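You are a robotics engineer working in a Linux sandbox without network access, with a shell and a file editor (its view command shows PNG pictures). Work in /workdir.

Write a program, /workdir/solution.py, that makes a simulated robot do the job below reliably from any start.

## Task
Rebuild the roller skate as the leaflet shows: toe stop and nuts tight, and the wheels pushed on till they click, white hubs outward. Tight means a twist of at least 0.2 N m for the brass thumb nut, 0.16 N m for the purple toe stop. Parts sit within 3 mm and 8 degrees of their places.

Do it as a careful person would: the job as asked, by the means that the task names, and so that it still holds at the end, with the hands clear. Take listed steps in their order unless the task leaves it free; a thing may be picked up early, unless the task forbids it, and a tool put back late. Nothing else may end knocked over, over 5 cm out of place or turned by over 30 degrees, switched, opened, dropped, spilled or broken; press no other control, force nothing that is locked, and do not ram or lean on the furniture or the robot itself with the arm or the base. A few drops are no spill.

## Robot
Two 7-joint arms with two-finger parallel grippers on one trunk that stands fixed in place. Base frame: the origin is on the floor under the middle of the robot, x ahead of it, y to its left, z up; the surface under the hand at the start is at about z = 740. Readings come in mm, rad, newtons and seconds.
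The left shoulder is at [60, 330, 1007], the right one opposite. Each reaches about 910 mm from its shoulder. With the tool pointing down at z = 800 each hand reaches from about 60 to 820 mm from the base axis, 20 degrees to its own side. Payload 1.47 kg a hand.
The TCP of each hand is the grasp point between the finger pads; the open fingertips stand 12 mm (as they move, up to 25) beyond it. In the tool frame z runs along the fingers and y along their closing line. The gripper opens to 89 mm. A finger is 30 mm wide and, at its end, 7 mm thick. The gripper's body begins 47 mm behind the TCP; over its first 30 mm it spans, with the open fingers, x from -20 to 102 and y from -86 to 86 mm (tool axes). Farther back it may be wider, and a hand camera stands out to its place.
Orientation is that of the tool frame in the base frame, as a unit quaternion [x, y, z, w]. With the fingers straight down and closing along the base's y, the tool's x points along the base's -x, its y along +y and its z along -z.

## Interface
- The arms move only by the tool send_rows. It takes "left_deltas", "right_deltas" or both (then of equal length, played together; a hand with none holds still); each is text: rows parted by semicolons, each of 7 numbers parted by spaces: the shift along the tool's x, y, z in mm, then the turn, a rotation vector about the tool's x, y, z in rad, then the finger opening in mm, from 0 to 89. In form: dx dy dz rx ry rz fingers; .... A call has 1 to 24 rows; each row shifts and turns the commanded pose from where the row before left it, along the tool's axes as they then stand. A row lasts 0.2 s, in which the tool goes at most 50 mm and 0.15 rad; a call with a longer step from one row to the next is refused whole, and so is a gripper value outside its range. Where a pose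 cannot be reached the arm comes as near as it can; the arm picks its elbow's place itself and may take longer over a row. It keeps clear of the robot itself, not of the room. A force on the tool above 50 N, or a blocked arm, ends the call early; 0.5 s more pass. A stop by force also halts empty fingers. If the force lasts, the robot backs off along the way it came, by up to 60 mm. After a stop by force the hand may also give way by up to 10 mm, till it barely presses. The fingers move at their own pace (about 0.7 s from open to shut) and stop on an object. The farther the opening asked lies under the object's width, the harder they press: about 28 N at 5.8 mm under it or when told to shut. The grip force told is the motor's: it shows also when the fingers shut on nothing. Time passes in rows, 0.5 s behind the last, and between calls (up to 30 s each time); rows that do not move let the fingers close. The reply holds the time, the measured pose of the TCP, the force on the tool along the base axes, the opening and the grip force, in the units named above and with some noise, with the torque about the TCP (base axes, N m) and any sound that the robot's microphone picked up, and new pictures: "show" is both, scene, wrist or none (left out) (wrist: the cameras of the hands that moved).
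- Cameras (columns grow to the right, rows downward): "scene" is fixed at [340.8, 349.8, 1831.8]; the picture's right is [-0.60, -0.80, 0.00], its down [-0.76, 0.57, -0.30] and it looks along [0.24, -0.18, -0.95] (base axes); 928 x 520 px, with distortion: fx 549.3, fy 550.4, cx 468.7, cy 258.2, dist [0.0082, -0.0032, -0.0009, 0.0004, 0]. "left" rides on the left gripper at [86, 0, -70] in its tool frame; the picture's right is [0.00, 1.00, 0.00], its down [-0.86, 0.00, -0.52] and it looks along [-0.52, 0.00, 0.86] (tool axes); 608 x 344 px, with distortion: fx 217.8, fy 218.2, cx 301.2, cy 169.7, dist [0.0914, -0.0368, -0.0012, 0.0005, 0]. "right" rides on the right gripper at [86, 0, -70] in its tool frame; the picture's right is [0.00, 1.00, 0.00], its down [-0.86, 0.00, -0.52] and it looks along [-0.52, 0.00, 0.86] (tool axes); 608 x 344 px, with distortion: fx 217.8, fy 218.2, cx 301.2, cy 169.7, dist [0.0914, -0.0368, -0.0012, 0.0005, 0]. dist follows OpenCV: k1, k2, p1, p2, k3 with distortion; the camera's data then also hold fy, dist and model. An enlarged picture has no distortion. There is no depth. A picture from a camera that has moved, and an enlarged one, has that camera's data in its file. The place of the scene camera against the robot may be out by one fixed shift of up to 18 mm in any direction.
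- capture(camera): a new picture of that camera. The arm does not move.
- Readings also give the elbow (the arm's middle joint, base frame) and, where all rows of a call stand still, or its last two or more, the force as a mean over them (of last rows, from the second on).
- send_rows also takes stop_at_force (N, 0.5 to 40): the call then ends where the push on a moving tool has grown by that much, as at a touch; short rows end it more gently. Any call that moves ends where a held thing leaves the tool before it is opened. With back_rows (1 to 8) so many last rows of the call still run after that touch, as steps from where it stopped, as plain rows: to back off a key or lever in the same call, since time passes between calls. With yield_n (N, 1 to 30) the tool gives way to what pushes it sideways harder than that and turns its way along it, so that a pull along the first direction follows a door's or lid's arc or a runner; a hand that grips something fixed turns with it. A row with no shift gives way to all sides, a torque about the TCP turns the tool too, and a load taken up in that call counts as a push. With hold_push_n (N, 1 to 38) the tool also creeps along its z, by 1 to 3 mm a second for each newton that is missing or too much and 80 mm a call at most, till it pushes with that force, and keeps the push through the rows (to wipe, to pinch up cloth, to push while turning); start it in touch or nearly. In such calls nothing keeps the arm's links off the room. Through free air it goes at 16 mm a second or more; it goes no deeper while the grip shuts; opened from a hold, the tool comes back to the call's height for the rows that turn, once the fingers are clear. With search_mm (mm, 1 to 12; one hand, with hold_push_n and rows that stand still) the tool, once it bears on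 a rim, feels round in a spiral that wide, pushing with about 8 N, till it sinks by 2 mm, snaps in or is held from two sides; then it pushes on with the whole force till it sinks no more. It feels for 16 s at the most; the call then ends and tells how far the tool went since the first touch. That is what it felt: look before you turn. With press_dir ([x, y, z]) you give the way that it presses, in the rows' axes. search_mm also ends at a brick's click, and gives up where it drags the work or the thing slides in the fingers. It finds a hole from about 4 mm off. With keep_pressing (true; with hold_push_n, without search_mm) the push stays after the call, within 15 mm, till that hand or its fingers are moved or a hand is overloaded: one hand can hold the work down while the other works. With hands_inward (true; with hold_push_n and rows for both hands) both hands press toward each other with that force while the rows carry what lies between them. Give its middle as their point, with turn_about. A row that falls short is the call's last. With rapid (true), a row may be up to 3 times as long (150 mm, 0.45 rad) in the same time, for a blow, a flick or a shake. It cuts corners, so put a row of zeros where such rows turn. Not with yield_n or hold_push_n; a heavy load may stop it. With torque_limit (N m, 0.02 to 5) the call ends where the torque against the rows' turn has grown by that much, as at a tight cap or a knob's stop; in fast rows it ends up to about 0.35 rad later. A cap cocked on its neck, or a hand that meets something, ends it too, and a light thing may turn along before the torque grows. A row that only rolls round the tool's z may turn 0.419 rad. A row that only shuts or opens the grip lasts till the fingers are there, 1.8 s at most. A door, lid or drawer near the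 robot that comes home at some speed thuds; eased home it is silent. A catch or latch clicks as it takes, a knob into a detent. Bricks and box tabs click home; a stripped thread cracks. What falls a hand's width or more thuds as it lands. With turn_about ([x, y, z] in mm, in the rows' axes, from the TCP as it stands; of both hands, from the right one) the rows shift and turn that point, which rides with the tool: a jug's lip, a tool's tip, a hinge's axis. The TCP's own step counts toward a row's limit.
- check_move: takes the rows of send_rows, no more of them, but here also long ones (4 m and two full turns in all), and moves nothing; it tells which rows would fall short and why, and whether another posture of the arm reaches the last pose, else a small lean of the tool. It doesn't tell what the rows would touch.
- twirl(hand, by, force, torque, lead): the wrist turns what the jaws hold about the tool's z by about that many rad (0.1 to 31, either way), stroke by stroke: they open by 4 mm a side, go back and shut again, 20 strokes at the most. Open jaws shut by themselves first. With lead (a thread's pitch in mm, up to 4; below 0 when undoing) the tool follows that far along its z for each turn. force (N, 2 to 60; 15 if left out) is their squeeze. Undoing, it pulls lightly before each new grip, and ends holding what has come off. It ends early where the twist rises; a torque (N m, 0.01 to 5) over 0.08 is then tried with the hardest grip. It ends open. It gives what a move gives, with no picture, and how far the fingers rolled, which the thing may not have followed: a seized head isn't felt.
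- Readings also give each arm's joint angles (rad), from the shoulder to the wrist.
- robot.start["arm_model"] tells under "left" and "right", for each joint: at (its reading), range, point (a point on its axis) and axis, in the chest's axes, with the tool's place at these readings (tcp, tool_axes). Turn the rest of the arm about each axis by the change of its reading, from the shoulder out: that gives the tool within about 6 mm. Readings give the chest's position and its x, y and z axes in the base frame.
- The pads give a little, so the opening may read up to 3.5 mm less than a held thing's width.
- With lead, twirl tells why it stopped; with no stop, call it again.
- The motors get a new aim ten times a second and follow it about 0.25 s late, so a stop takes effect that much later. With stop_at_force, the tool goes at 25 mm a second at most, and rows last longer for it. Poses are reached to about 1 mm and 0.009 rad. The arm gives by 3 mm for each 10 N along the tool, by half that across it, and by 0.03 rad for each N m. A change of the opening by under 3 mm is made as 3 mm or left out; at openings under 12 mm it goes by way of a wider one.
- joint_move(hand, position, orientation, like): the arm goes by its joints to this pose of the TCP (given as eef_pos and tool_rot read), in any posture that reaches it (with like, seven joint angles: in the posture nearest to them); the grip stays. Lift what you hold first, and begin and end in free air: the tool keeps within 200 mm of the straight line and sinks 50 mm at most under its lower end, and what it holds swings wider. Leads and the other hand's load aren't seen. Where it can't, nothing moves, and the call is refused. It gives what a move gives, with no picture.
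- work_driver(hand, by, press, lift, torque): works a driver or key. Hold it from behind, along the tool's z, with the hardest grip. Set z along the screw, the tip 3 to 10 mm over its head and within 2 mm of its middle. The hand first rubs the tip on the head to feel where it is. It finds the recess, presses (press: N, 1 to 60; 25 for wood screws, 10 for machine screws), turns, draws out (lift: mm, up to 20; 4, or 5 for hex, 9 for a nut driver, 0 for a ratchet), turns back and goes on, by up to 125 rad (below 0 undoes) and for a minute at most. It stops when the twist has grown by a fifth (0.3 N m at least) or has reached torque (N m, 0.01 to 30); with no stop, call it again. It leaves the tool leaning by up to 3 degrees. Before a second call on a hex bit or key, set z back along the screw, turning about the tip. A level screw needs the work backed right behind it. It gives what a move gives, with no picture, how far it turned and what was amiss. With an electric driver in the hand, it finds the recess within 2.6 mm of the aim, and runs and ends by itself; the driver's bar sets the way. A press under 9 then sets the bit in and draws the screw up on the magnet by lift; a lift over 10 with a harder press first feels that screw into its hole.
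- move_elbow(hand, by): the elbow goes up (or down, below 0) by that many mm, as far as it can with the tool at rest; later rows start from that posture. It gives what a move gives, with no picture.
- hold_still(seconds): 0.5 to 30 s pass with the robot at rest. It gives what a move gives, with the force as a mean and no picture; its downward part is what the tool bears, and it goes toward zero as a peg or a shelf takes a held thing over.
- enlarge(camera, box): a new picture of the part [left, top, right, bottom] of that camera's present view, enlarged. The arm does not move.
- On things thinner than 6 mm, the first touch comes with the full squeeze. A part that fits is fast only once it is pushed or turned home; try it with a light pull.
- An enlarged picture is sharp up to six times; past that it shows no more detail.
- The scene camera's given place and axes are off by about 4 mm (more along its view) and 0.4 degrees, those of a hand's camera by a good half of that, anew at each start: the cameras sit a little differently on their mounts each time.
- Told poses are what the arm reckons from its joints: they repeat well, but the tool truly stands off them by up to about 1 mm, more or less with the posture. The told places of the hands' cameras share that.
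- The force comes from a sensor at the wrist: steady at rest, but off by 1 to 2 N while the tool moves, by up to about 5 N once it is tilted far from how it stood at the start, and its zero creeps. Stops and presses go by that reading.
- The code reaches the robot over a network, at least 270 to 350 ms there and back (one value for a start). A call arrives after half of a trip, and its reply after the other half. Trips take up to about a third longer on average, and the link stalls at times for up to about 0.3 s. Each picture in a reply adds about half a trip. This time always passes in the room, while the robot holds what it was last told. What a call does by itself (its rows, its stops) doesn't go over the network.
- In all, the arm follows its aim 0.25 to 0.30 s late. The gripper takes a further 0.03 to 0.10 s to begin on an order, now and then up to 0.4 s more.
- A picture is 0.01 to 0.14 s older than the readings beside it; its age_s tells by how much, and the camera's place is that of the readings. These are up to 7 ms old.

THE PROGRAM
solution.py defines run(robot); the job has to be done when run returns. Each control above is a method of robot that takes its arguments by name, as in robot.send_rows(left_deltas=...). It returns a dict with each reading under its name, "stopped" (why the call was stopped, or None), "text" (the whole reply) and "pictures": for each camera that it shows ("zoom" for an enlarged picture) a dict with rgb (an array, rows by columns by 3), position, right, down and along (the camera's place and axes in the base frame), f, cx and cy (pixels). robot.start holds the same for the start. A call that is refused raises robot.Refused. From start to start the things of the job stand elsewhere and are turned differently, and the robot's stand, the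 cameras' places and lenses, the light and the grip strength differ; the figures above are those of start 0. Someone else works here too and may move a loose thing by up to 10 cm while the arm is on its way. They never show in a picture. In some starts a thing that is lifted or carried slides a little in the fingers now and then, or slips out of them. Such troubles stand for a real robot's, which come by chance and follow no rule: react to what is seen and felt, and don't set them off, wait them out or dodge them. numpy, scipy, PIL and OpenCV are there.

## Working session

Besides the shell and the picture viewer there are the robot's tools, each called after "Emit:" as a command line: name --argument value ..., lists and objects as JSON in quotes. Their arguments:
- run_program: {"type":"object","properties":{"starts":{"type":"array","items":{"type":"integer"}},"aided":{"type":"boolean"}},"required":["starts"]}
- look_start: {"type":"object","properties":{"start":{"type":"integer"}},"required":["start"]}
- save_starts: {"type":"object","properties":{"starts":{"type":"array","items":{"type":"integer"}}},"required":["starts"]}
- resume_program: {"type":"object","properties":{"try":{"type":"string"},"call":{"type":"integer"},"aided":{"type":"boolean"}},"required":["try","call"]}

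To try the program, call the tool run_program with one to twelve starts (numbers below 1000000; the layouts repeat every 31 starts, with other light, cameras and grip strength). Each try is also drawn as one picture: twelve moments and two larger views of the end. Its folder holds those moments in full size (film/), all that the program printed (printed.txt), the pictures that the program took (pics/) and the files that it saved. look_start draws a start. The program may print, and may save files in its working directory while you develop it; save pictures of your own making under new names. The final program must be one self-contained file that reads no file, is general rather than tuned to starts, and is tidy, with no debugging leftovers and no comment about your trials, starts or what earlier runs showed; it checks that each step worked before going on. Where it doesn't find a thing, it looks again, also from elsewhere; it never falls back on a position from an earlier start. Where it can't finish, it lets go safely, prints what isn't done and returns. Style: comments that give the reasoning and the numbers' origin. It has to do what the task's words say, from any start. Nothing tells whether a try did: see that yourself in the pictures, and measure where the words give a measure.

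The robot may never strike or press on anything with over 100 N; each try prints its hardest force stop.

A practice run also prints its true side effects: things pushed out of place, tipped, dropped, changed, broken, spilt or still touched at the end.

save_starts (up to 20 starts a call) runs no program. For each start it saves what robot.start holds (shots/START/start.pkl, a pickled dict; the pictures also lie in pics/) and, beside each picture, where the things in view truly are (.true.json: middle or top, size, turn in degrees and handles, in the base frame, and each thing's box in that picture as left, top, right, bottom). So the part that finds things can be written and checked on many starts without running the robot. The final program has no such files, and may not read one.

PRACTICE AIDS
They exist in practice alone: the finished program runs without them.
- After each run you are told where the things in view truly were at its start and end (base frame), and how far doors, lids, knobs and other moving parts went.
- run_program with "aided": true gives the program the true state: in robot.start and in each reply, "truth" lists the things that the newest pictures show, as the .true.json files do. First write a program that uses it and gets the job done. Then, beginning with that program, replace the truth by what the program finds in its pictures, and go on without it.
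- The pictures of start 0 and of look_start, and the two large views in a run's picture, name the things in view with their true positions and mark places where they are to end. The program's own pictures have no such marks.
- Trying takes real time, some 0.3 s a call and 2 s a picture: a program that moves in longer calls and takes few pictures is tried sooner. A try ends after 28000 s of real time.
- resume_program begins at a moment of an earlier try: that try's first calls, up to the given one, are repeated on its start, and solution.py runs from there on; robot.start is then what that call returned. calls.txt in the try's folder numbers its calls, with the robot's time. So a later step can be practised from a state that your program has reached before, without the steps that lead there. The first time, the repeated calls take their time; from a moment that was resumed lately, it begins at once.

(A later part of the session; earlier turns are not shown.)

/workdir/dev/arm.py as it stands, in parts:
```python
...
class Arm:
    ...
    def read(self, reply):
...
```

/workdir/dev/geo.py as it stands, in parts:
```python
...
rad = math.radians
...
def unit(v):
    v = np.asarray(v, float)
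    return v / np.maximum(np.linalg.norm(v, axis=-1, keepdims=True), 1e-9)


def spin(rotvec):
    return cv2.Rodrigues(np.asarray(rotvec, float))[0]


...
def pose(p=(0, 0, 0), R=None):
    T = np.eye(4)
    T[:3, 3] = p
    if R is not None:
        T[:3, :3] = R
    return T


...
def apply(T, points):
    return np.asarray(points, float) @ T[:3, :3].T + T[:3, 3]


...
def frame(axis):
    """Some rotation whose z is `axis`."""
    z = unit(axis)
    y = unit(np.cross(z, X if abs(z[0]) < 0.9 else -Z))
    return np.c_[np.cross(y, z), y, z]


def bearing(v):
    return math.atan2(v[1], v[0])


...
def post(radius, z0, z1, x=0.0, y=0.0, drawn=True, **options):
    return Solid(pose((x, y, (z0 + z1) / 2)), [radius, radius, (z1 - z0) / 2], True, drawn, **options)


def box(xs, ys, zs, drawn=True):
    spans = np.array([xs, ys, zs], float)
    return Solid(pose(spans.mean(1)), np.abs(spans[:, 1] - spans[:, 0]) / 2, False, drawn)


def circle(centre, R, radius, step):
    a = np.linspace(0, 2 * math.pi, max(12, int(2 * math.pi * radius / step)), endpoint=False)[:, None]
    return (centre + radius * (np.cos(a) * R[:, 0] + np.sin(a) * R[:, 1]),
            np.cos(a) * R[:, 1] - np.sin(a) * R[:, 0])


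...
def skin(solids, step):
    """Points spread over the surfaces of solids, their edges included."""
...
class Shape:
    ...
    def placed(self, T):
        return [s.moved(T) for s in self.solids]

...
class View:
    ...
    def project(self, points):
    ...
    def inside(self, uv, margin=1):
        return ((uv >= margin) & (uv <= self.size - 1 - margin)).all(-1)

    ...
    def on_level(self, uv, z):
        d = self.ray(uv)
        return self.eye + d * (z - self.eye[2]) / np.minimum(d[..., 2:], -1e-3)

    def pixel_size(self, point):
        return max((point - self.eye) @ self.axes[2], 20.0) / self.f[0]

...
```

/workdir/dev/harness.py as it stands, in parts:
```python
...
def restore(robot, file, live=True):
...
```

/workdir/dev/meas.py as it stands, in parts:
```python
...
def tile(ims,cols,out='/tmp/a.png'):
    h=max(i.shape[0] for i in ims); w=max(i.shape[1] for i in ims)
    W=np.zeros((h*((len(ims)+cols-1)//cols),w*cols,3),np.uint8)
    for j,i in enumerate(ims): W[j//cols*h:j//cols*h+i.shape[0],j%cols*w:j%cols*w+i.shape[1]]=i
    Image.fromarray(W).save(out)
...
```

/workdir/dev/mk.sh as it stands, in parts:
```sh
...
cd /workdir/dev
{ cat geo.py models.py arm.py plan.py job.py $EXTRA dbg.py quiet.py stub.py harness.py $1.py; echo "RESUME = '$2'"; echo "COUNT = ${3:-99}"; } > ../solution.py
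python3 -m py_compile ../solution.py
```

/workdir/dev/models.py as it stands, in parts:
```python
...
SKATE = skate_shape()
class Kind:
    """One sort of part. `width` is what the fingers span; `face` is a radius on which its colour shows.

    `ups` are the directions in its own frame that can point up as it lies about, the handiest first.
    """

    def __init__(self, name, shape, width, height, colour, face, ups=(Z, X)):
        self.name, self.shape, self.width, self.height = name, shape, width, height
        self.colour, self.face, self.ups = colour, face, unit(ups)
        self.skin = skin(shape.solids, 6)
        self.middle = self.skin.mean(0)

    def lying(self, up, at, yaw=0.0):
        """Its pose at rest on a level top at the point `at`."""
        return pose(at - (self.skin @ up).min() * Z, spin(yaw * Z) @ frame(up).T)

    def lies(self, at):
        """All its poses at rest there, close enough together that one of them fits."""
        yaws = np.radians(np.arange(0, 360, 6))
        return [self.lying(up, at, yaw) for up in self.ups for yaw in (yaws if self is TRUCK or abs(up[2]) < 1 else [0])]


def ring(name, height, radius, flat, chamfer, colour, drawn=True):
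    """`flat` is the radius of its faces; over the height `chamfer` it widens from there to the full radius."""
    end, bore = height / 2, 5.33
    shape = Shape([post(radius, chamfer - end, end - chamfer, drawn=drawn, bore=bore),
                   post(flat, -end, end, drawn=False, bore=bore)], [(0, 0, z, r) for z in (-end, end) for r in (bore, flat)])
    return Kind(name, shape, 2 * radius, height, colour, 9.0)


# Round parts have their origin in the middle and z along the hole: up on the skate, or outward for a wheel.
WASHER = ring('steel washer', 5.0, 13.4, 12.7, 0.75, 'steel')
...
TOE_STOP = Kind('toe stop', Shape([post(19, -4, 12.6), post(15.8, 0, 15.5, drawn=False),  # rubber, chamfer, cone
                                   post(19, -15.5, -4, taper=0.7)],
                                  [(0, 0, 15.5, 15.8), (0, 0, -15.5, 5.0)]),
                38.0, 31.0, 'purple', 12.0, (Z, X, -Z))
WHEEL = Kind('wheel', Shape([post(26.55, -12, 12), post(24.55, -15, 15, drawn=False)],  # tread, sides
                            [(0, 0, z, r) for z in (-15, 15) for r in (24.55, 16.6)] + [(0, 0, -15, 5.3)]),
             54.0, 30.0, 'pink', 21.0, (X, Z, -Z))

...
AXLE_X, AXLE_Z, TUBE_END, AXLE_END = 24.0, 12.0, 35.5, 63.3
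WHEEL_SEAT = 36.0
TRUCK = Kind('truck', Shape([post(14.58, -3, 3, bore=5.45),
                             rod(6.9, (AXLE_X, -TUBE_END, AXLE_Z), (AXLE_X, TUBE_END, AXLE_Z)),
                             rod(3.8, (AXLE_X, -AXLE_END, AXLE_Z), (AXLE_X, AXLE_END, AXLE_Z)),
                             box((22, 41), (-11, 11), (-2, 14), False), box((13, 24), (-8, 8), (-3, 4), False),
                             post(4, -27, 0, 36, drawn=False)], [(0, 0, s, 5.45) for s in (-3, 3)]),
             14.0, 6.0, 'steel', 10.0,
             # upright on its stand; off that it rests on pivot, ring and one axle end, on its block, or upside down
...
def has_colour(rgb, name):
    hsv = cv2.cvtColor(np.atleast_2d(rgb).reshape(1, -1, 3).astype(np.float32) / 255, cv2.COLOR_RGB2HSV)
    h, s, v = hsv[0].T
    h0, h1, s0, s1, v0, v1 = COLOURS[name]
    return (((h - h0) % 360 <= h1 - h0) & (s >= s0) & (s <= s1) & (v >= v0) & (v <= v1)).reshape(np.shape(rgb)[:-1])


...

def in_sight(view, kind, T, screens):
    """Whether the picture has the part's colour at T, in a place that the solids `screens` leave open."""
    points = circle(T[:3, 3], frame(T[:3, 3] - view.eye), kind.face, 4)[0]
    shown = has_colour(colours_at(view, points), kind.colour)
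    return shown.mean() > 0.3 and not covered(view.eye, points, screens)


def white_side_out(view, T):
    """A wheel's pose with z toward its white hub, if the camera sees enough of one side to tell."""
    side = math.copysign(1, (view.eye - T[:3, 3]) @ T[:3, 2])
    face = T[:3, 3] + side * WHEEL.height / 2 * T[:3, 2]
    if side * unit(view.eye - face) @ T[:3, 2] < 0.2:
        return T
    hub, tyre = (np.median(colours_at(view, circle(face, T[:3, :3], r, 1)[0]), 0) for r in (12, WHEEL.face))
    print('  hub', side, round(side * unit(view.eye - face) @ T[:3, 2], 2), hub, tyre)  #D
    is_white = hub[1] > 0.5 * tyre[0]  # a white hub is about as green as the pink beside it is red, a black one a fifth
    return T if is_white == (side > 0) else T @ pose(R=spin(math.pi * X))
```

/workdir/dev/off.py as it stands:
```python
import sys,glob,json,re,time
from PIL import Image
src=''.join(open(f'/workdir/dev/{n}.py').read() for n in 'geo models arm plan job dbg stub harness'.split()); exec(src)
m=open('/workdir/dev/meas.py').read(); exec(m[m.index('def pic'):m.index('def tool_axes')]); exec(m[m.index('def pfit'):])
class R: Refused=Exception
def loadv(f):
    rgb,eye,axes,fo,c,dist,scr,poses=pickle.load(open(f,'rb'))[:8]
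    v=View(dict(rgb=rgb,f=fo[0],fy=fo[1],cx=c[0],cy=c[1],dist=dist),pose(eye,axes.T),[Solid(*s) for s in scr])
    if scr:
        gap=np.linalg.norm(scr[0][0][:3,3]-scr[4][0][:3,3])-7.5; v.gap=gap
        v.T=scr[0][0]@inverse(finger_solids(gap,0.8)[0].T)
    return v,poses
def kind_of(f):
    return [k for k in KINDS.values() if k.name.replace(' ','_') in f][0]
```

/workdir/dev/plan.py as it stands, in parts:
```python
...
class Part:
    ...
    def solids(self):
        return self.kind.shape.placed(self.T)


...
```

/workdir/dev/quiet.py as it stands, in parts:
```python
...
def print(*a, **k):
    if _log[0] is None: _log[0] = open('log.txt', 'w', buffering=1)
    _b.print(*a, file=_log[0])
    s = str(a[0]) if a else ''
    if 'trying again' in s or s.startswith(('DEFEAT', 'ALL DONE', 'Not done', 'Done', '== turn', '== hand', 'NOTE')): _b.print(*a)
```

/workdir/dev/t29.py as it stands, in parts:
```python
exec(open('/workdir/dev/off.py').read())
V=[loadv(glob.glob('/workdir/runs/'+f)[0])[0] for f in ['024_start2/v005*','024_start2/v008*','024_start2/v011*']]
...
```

View /tmp/a.png

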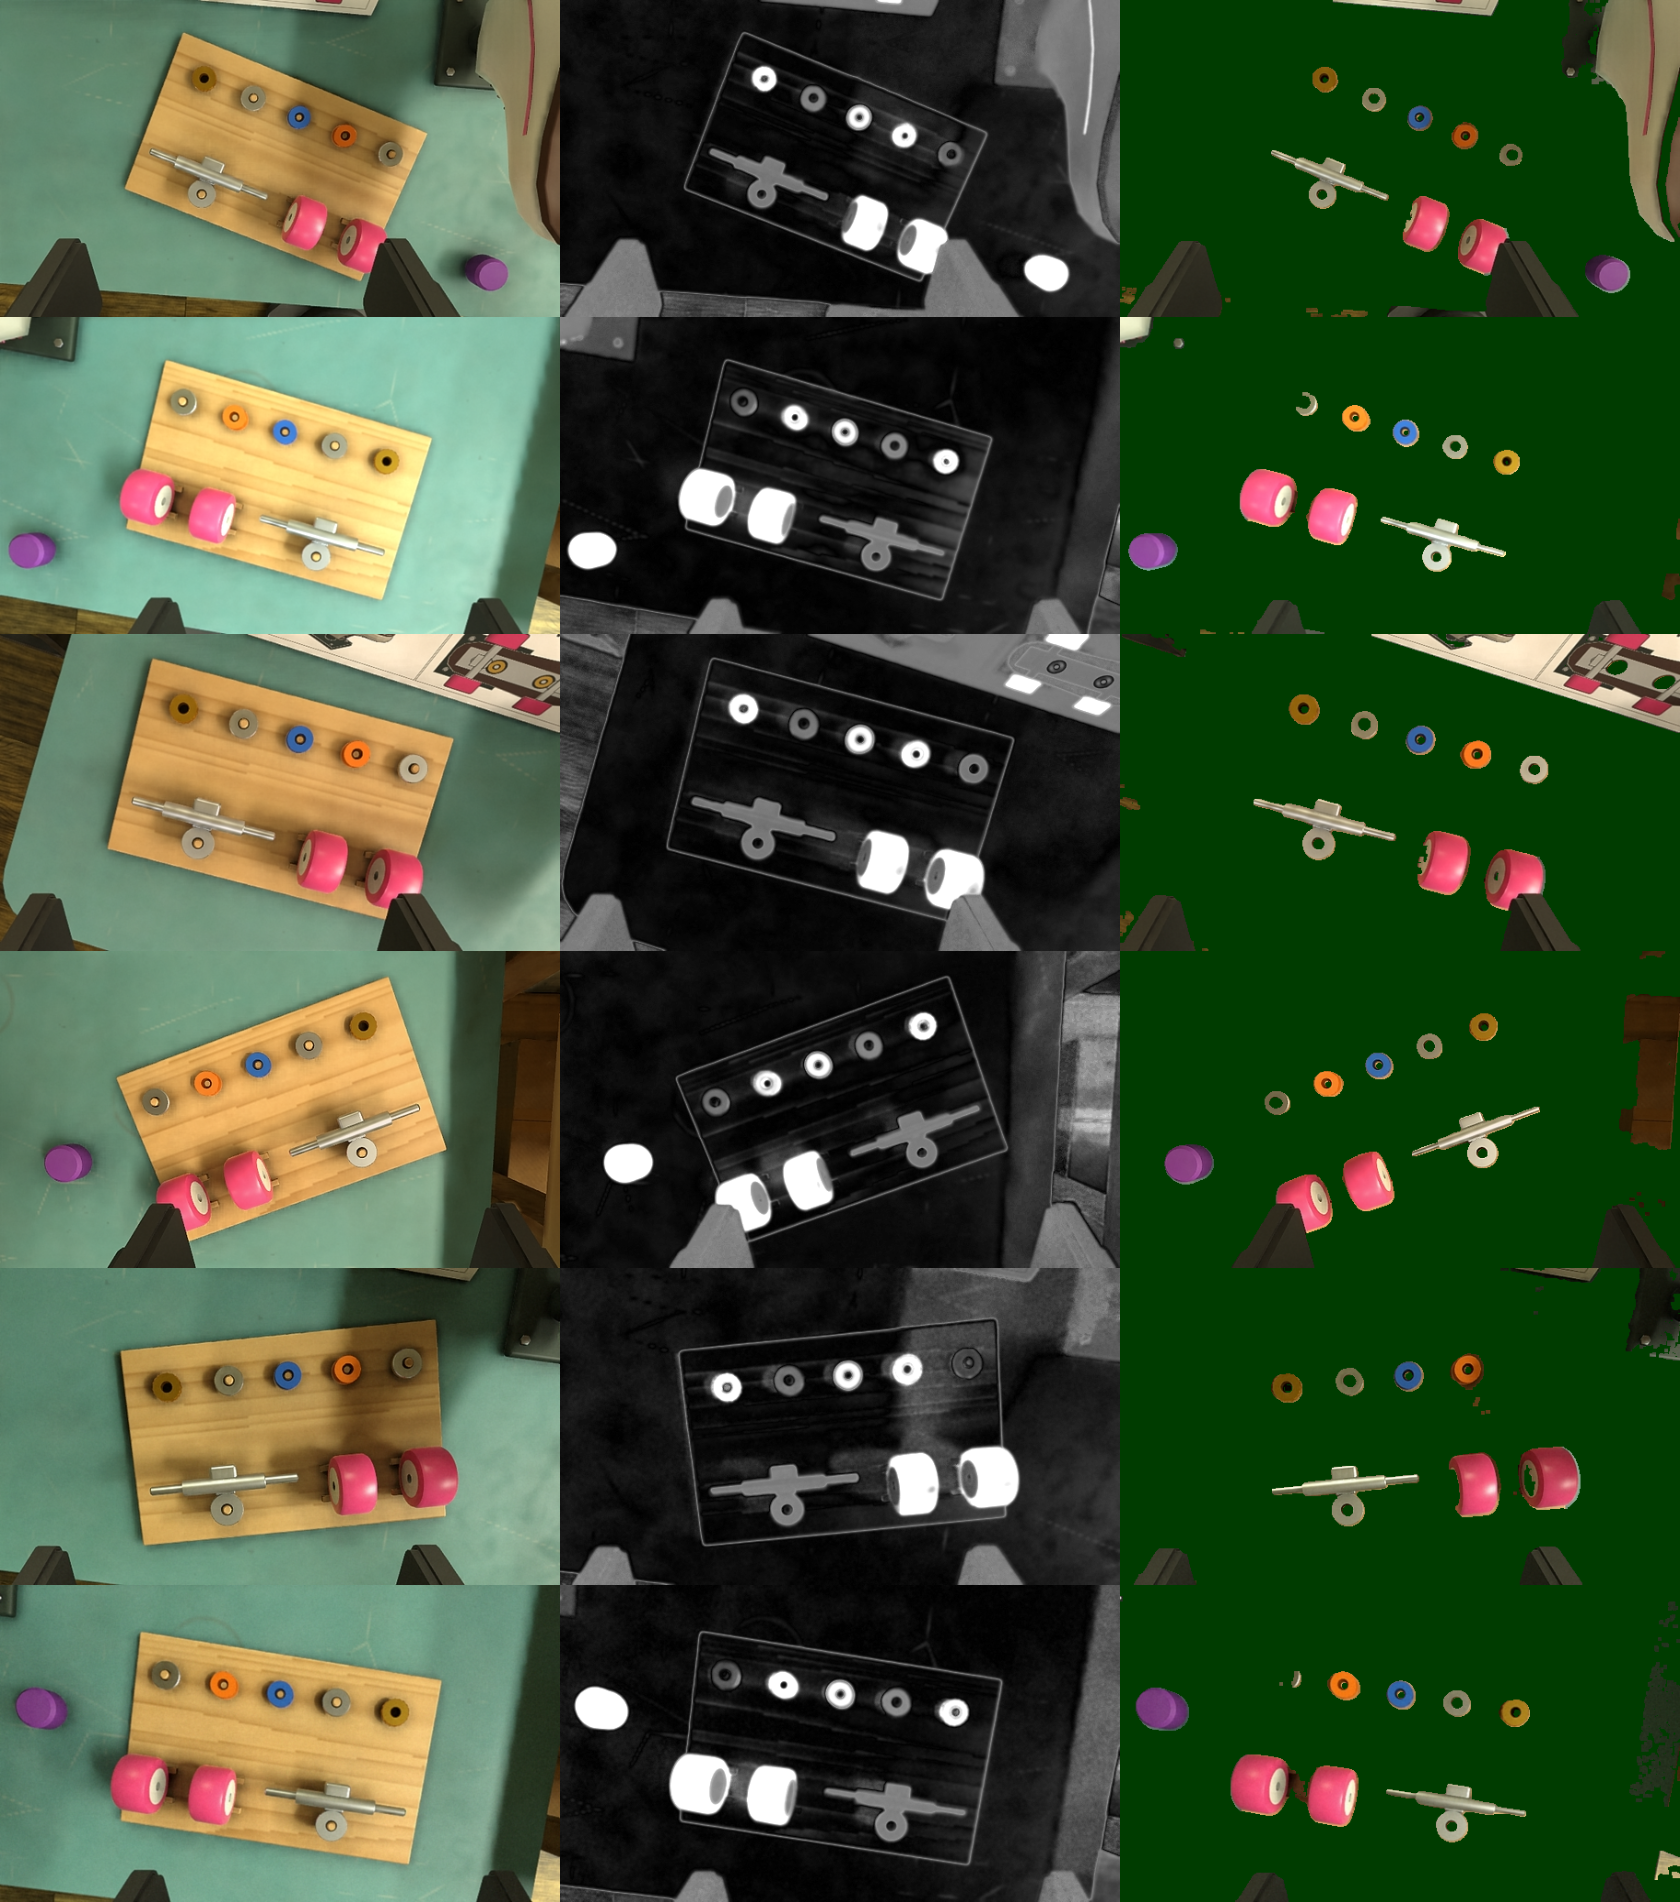

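```bash
cd /workdir/dev; mkdir -p bak3; cp *.py bak3/
python3 - <<'EOF'
import re
m=open('models.py').read()
m=m.replace("""                             box((22, 41), (-11, 11), (-2, 14), False), box((13, 24), (-8, 8), (-3, 4), False),
                             post(4, -27, 0, 36, drawn=False)], [(0, 0, s, 5.45) for s in (-3, 3)]),""",
"""                             box((28, 41), (-11.2, 11.2), (-2, 14)), box((12, 30), (-8, 8), (-3, 3), False),  # block, link
                             post(3.6, -22, 0, 36, drawn='outline')], [(0, 0, s, 5.45) for s in (-3, 3)]),""")
old=m[m.index('def in_sight('):m.index('def white_side_out(')]
new='''def strangeness(view, kind, point, known):
    """How much each pixel looks like a stray part (0 to 1): in its colour, unlike the top round it, on no `known` solid.

    Tints are ratios of red, green and blue, which shadows hardly change. Steel differs from the tops by 0.2 to 0.4.
    """
    size = view.pixel_size(point)
    light = np.log(cv2.GaussianBlur(view.rgb, (0, 0), 1).astype(np.float32) + 12)
    tint = np.clip(128 + 100 * (light - light.mean(2, keepdims=True)), 0, 255).astype(np.uint8)
    usual = cv2.medianBlur(tint, 2 * min(int(55 / size), 100) + 1)  # twice as wide as a wheel
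    strange = np.clip(np.linalg.norm(np.float32(tint) - usual, axis=2) / 15 - 0.4, 0, 1) * has_colour(view.rgb, kind.colour)
    for solid in known + view.screens:
        hull = cv2.convexHull(np.clip(view.project(skin([solid], 10)), -3000, 3000).astype(np.int32))
        cv2.fillConvexPoly(strange, hull, 0)
        cv2.polylines(strange, [hull], True, 0, math.ceil(3 / size))
    return strange


def suspects(view, strange, kind, point):
    """The strangest spots of a picture, at the height of the point."""
    size = view.pixel_size(point)
    lumps, found = cv2.GaussianBlur(strange, (0, 0), 7 / size), []
    for _ in range(4):
        _, most, _, at = cv2.minMaxLoc(lumps)
        if most > 0.15:
            found.append(view.on_level(at, point[2]))
        cv2.circle(lumps, at, int((kind.radius + 10) / size), 0.0, -1)
    return found


'''
m=m.replace(old,new)
m=m.replace('''    """One sort of part. `width` is what the fingers span; `face` is a radius on which its colour shows.

    `ups` are the directions in its own frame that can point up as it lies about, the handiest first.
    """

    def __init__(self, name, shape, width, height, colour, face, ups=(Z, X)):
        self.name, self.shape, self.width, self.height = name, shape, width, height
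        self.colour, self.face, self.ups = colour, face, unit(ups)
        self.skin = skin(shape.solids, 6)
        self.middle = self.skin.mean(0)

    def lying(self, up, at, yaw=0.0):
        """Its pose at rest on a level top at the point `at`."""
        return pose(at - (self.skin @ up).min() * Z, spin(yaw * Z) @ frame(up).T)
''','''    """One sort of part. `width` is what the fingers span.

    `ups` are the directions in its own frame that can point up as it lies on a level top.
    """

    def __init__(self, name, shape, width, height, colour, ups=(Z, X)):
        self.name, self.shape, self.width, self.height = name, shape, width, height
        self.colour, self.ups, self.two_sided = colour, unit(ups), len(ups) > 2
        self.skin = skin(shape.solids, 6)
        self.middle = self.skin.mean(0)
        self.radius = np.linalg.norm(self.skin - self.middle, axis=1).max()

    def lying(self, up, at, yaw=0.0):
        """Its pose with its middle over the point `at` and its lowest point as high as that."""
        R = spin(yaw * Z) @ frame(up).T
        return pose(at - R @ self.middle * (1, 1, 0) - (self.skin @ up).min() * Z, R)
''')
m=m.replace("""return [self.lying(up, at, yaw) for up in self.ups for yaw in (yaws if self is TRUCK or abs(up[2]) < 1 else [0])]
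""","""return [self.lying(up, at, yaw) for up in self.ups for yaw in (yaws if self is TRUCK or abs(up[2]) < 1 else [0])]

    def tumbles(self, T):
        \"\"\"Poses in the place of T that it can take when it leans on something; a truck keeps its axle's bearing.\"\"\"
        rolls = np.radians(np.arange(0, 360, 30))
        if self is not TRUCK:
            return [pose(T[:3, 3], spin(yaw * Z) @ spin(rad(tilt) * Y))
                    for yaw in rolls for tilt in range(15, 180 if self is TOE_STOP else 90, 20)]
        return [pose(apply(T, AXLE) - R @ AXLE, R) for end in (-1, 1) for pitch in (-0.4, 0, 0.4) for roll in rolls
                for R in [spin((bearing(T[:3, 1]) + end * math.pi / 2) * Z) @ spin(pitch * X) @ spin(roll * Y)]]
""")
m=m.replace("return Kind(name, shape, 2 * radius, height, colour, 9.0)","return Kind(name, shape, 2 * radius, height, colour)")
m=m.replace("38.0, 31.0, 'purple', 12.0, (Z, X, -Z))","38.0, 31.0, 'purple', (Z, X, -Z))")
m=m.replace("54.0, 30.0, 'pink', 21.0, (X, Z, -Z))","54.0, 30.0, 'pink', (Z, X, -Z))")
m=m.replace("14.0, 6.0, 'steel', 10.0,","14.0, 6.0, 'steel',")
m=m.replace("for r in (12, WHEEL.face))","for r in (12, 21))")
m=m.replace("WHEEL_SEAT = 36.0\n","AXLE, WHEEL_SEAT = np.array([AXLE_X, 0, AXLE_Z]), 36.0\n")
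open('models.py','w').write(m)
EOF
cat > t30.py <<'EOF'
exec(open('/workdir/dev/off.py').read())
ims=[]
def show(run,ck,pat,kind,lost=None,n=99):
    job=restore(R(),f'/workdir/runs/{run}/{ck}',live=False)
    if lost is not None: job.parts[lost].T=None
    for f in sorted(glob.glob(f'/workdir/runs/{run}/{pat}'))[:n]:
        v,_=loadv(f); point=v.on_level(v.size/2,750)
        known=SKATE.placed(job.skate)+[s for p in job.parts if p.T is not None for s in p.solids()]
        t0=time.time(); s=strangeness(v,kind,point,known); sp=suspects(v,s,kind,point); print(f[-40:],np.array(sp).round()[:,:2].tolist() if sp else [],round(time.time()-t0,2))
        im=v.rgb.copy()
        for k,p in enumerate(sp): cv2.putText(im,str(k),tuple(int(a) for a in v.project(p)),0,0.7,(255,255,0),2)
        ims.extend([cv2.resize(im,(420,238)),cv2.resize(np.dstack([(s*255).astype(np.uint8)]*3),(420,238))])
job=restore(R(),'/workdir/runs/025_start8/ck102.pkl',live=False); print([(i,p.kind.name,p.T[:2,3].round()) for i,p in enumerate(job.parts)])
show('025_start8','ck102.pkl','v*stray_steel*',WASHER,0,12)
tile(ims,4)
EOF
python3 t30.py
```

```text
[(0, 'steel washer', array([628., 258.])), (1, 'orange cushion', array([631., 313.])), (2, 'blue cushion', array([633., 367.])), (3, 'steel washer', array([636., 422.])), (4, 'brass thumb nut', array([639., 480.])), (5, 'truck', array([520., 441.])), (6, 'wheel', array([523., 260.])), (7, 'wheel', array([526., 328.])), (8, 'steel washer', array([747.,   3.])), (9, 'orange cushion', array([744., -52.])), (10, 'blue cushion', array([ 741., -107.])), (11, 'steel washer', array([ 738., -161.])), (12, 'brass thumb nut', array([ 736., -219.])), (13, 'truck', array([ 621., -169.])), (14, 'wheel', array([642.,  11.])), (15, 'wheel', array([638., -56.])), (16,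 'toe stop', array([607., 111.]))]
s/025_start8/v014_stray_steel_washer.pkl [[476.0, 239.0], [767.0, 170.0], [675.0, 514.0], [745.0, 201.0]] 0.04
s/025_start8/v017_stray_steel_washer.pkl [[447.0, 170.0], [476.0, 225.0], [447.0, 124.0], [607.0, 3.0]] 0.04
s/025_start8/v020_stray_steel_washer.pkl [[596.0, 205.0], [582.0, 15.0], [620.0, 205.0], [482.0, 57.0]] 0.03
s/025_start8/v023_stray_steel_washer.pkl [[663.0, 354.0], [586.0, -33.0], [613.0, 259.0], [669.0, 447.0]] 0.04
s/025_start8/v026_stray_steel_washer.pkl [[509.0, 508.0], [477.0, 511.0], [475.0, 488.0], [474.0, 464.0]] 0.03
s/025_start8/v029_stray_steel_washer.pkl [[762.0, -244.0], [979.0, 205.0], [604.0, 208.0], [604.0, -150.0]] 0.03
s/025_start8/v032_stray_steel_washer.pkl [[671.0, 502.0], [612.0, 251.0], [626.0, 233.0], [842.0, 649.0]] 0.03
s/025_start8/v035_stray_steel_washer.pkl [[441.0, 83.0], [446.0, 59.0], [446.0, -27.0], [605.0, 210.0]] 0.03
s/025_start8/v038_stray_steel_washer.pkl [[772.0, 23.0], [588.0, -9.0], [678.0, 55.0], [703.0, 55.0]] 0.04
s/025_start8/v041_stray_steel_washer.pkl [[467.0, 423.0], [476.0, 511.0], [475.0, 487.0], [474.0, 463.0]] 0.04
s/025_start8/v044_stray_steel_washer.pkl [[669.0, 507.0], [800.0, 814.0], [773.0, 772.0], [663.0, 373.0]] 0.04
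s/025_start8/v047_stray_steel_washer.pkl [[601.0, -237.0], [445.0, -151.0], [595.0, -215.0], [621.0, -247.0]] 0.04
```

View /tmp/a.png

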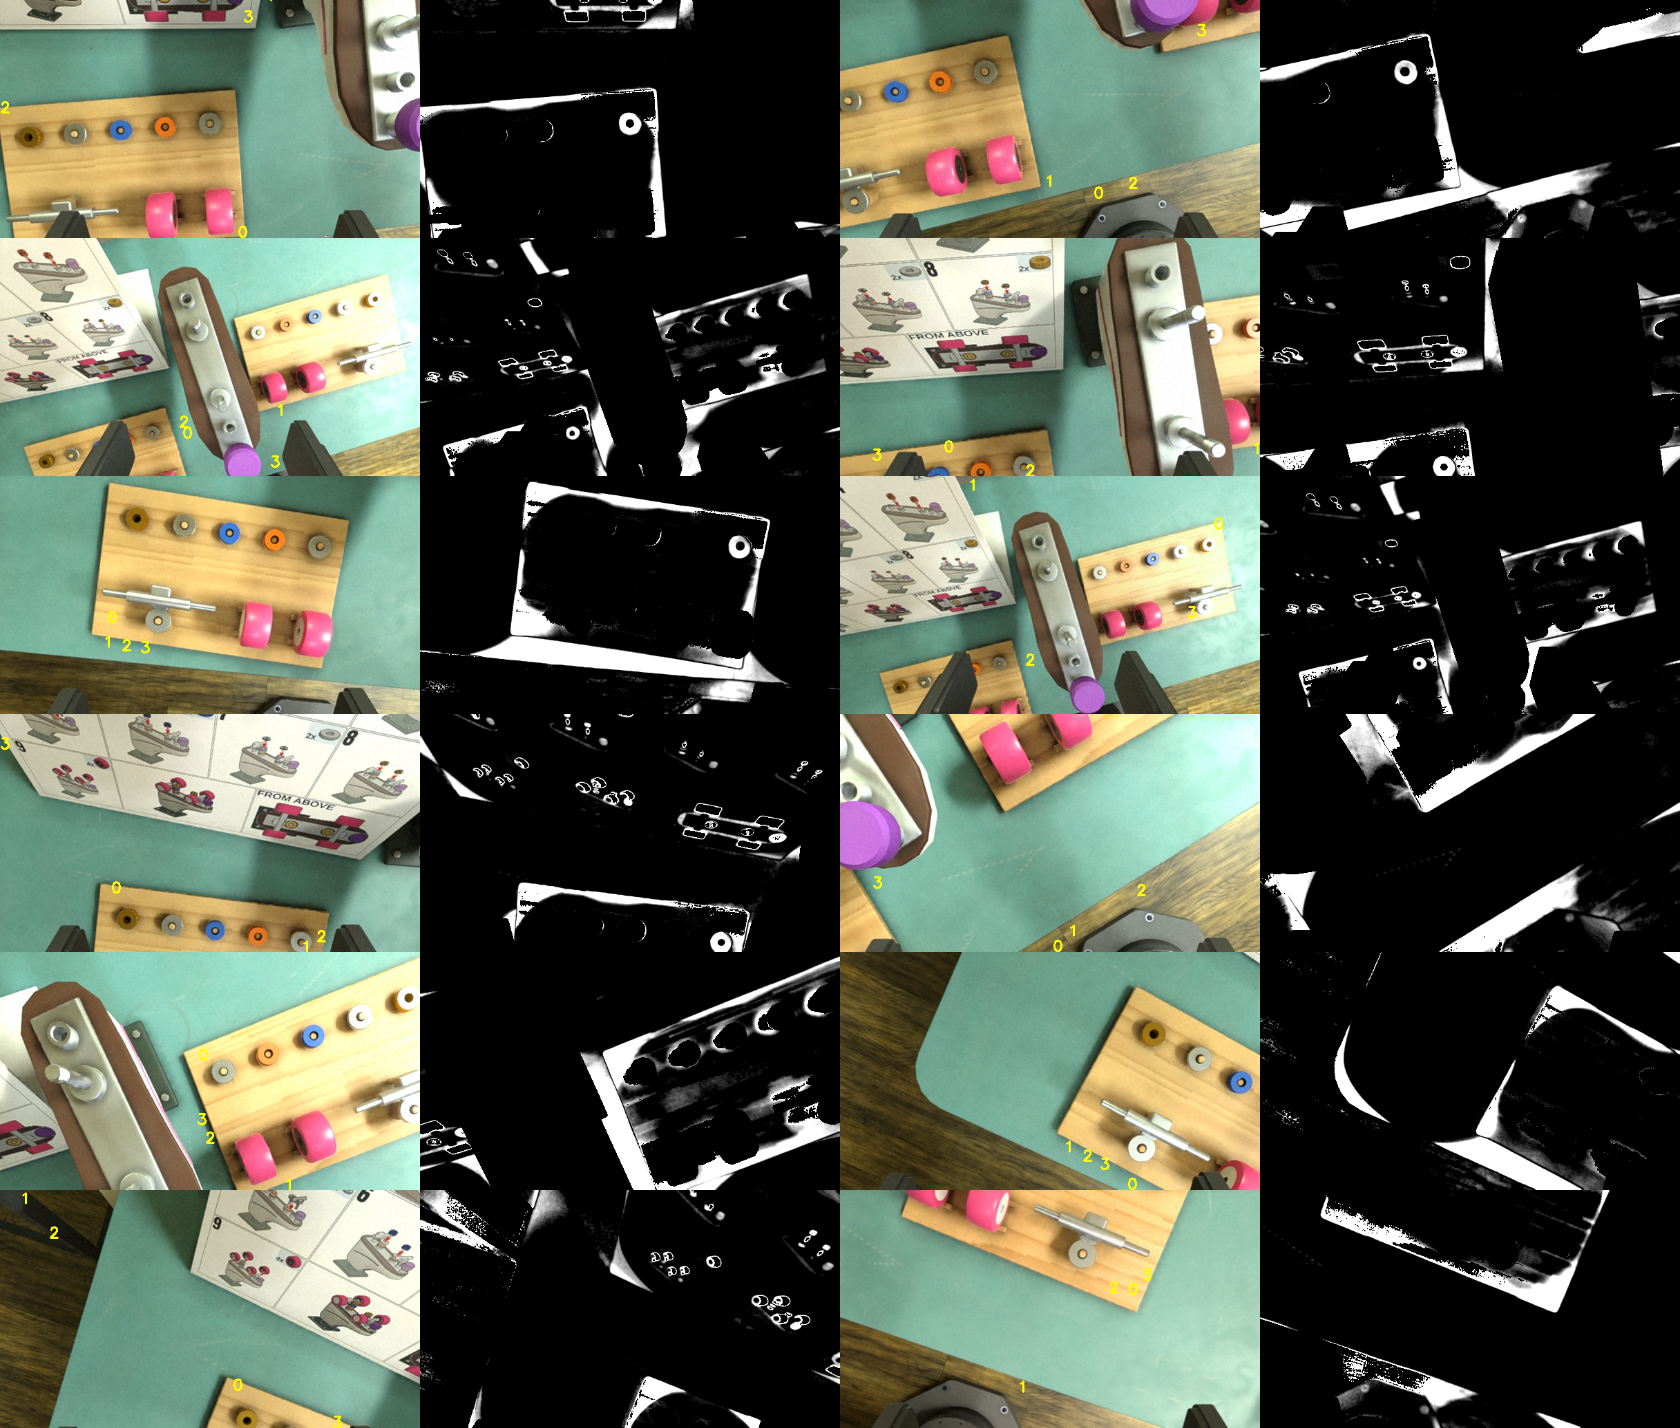

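```bash
cd /workdir/dev
python3 - <<'EOF'
m=open('models.py').read()
old=m[m.index('def strangeness('):m.index('def white_side_out(')]
new='''def strangeness(view, kind, point, boards, known):
    """How much each pixel round the point looks like a stray part, from 0 to 1.

    It must have the part's colour, lie on no `known` solid, and differ in tint from the boards, from the table
    and from what is usual round it. Tints are ratios of red, green and blue, which shadows hardly change.
    """
    size = view.pixel_size(point)
    light = np.log(cv2.GaussianBlur(view.rgb, (0, 0), 1).astype(np.float32) + 12)
    tint = np.clip(128 + 100 * (light - light.mean(2, keepdims=True)), 0, 255).astype(np.uint8)
    usual = [cv2.medianBlur(tint, 2 * min(int(55 / size), 100) + 1)]  # over twice a wheel's width
    for margin in (-20, 20):  # along the boards' edges: on the wood, and on the table
        rim = skin([box((-148 - margin, 38 + margin), (-148 - margin, 148 + margin), (-1, 0))], 12)
        rim = rim[(np.abs(rim[:, 0] + 55) > 92 + margin) | (np.abs(rim[:, 1]) > 147 + margin)]
        uv = view.project(np.concatenate([apply(board, rim) for board in boards]))
        uv = uv[view.inside(uv)].astype(int)
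        usual += [np.median(tint[uv[:, 1], uv[:, 0]], 0)] if len(uv) > 10 else []
    unlike = np.min([np.linalg.norm(np.float32(tint) - other, axis=2) for other in usual], 0)
    strange = np.float32(np.clip(unlike / 12 - 0.5, 0, 1) * has_colour(view.rgb, kind.colour))  # steel differs by 12 to 30
    for solid in known + view.screens:
        hull = cv2.convexHull(np.clip(view.project(skin([solid], 10)), -3000, 3000).astype(np.int32))
        cv2.fillConvexPoly(strange, hull, 0)
        cv2.polylines(strange, [hull], True, 0, math.ceil(3 / size))
    return strange


def suspects(view, strange, kind, point):
    """The strangest spots within 170 mm of the point, at its height."""
    size = view.pixel_size(point)
    lumps, found = cv2.GaussianBlur(strange, (0, 0), 7 / size), []
    while lumps.max() > 0.15 and len(found) < 4:
        at = cv2.minMaxLoc(lumps)[3]
        found += [spot for spot in [view.on_level(at, point[2])] if np.linalg.norm(spot - point) < 170]
        cv2.circle(lumps, at, int((kind.radius + 10) / size), 0.0, -1)
    return found


'''
open('models.py','w').write(m.replace(old,new))
EOF
sed -i 's/strangeness(v,kind,point,known)/strangeness(v,kind,point,job.boards,known)/' t30.py; python3 t30.py | tail -12
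```

```text
s/025_start8/v014_stray_steel_washer.pkl [[745.0, 201.0], [626.0, 256.0], [772.0, 210.0], [746.0, 223.0]] 0.06
s/025_start8/v017_stray_steel_washer.pkl [[447.0, 100.0], [446.0, 123.0], [447.0, 183.0], [445.0, 146.0]] 0.05
s/025_start8/v020_stray_steel_washer.pkl [[766.0, 222.0], [745.0, 228.0], [782.0, -5.0], [759.0, 246.0]] 0.05
s/025_start8/v023_stray_steel_washer.pkl [[613.0, 259.0], [749.0, 207.0], [615.0, 235.0], [664.0, 332.0]] 0.06
s/025_start8/v026_stray_steel_washer.pkl [[443.0, 262.0], [626.0, 256.0], [558.0, 230.0], [481.0, 238.0]] 0.05
s/025_start8/v029_stray_steel_washer.pkl [[764.0, 221.0], [743.0, 212.0], [746.0, 237.0], [763.0, 252.0]] 0.05
s/025_start8/v032_stray_steel_washer.pkl [[799.0, 390.0], [813.0, 430.0], [798.0, 412.0], [784.0, 278.0]] 0.05
s/025_start8/v035_stray_steel_washer.pkl [[446.0, -36.0], [597.0, -146.0], [441.0, -13.0], [443.0, 74.0]] 0.05
s/025_start8/v038_stray_steel_washer.pkl [[639.0, 54.0], [613.0, 47.0], [663.0, 48.0], [683.0, 33.0]] 0.05
s/025_start8/v041_stray_steel_washer.pkl [[653.0, 525.0]] 0.05
s/025_start8/v044_stray_steel_washer.pkl [[796.0, 592.0], [788.0, 571.0], [817.0, 602.0], [811.0, 422.0]] 0.05
s/025_start8/v047_stray_steel_washer.pkl [[454.0, -177.0], [631.0, -252.0], [596.0, -251.0], [421.0, -65.0]] 0.05
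```

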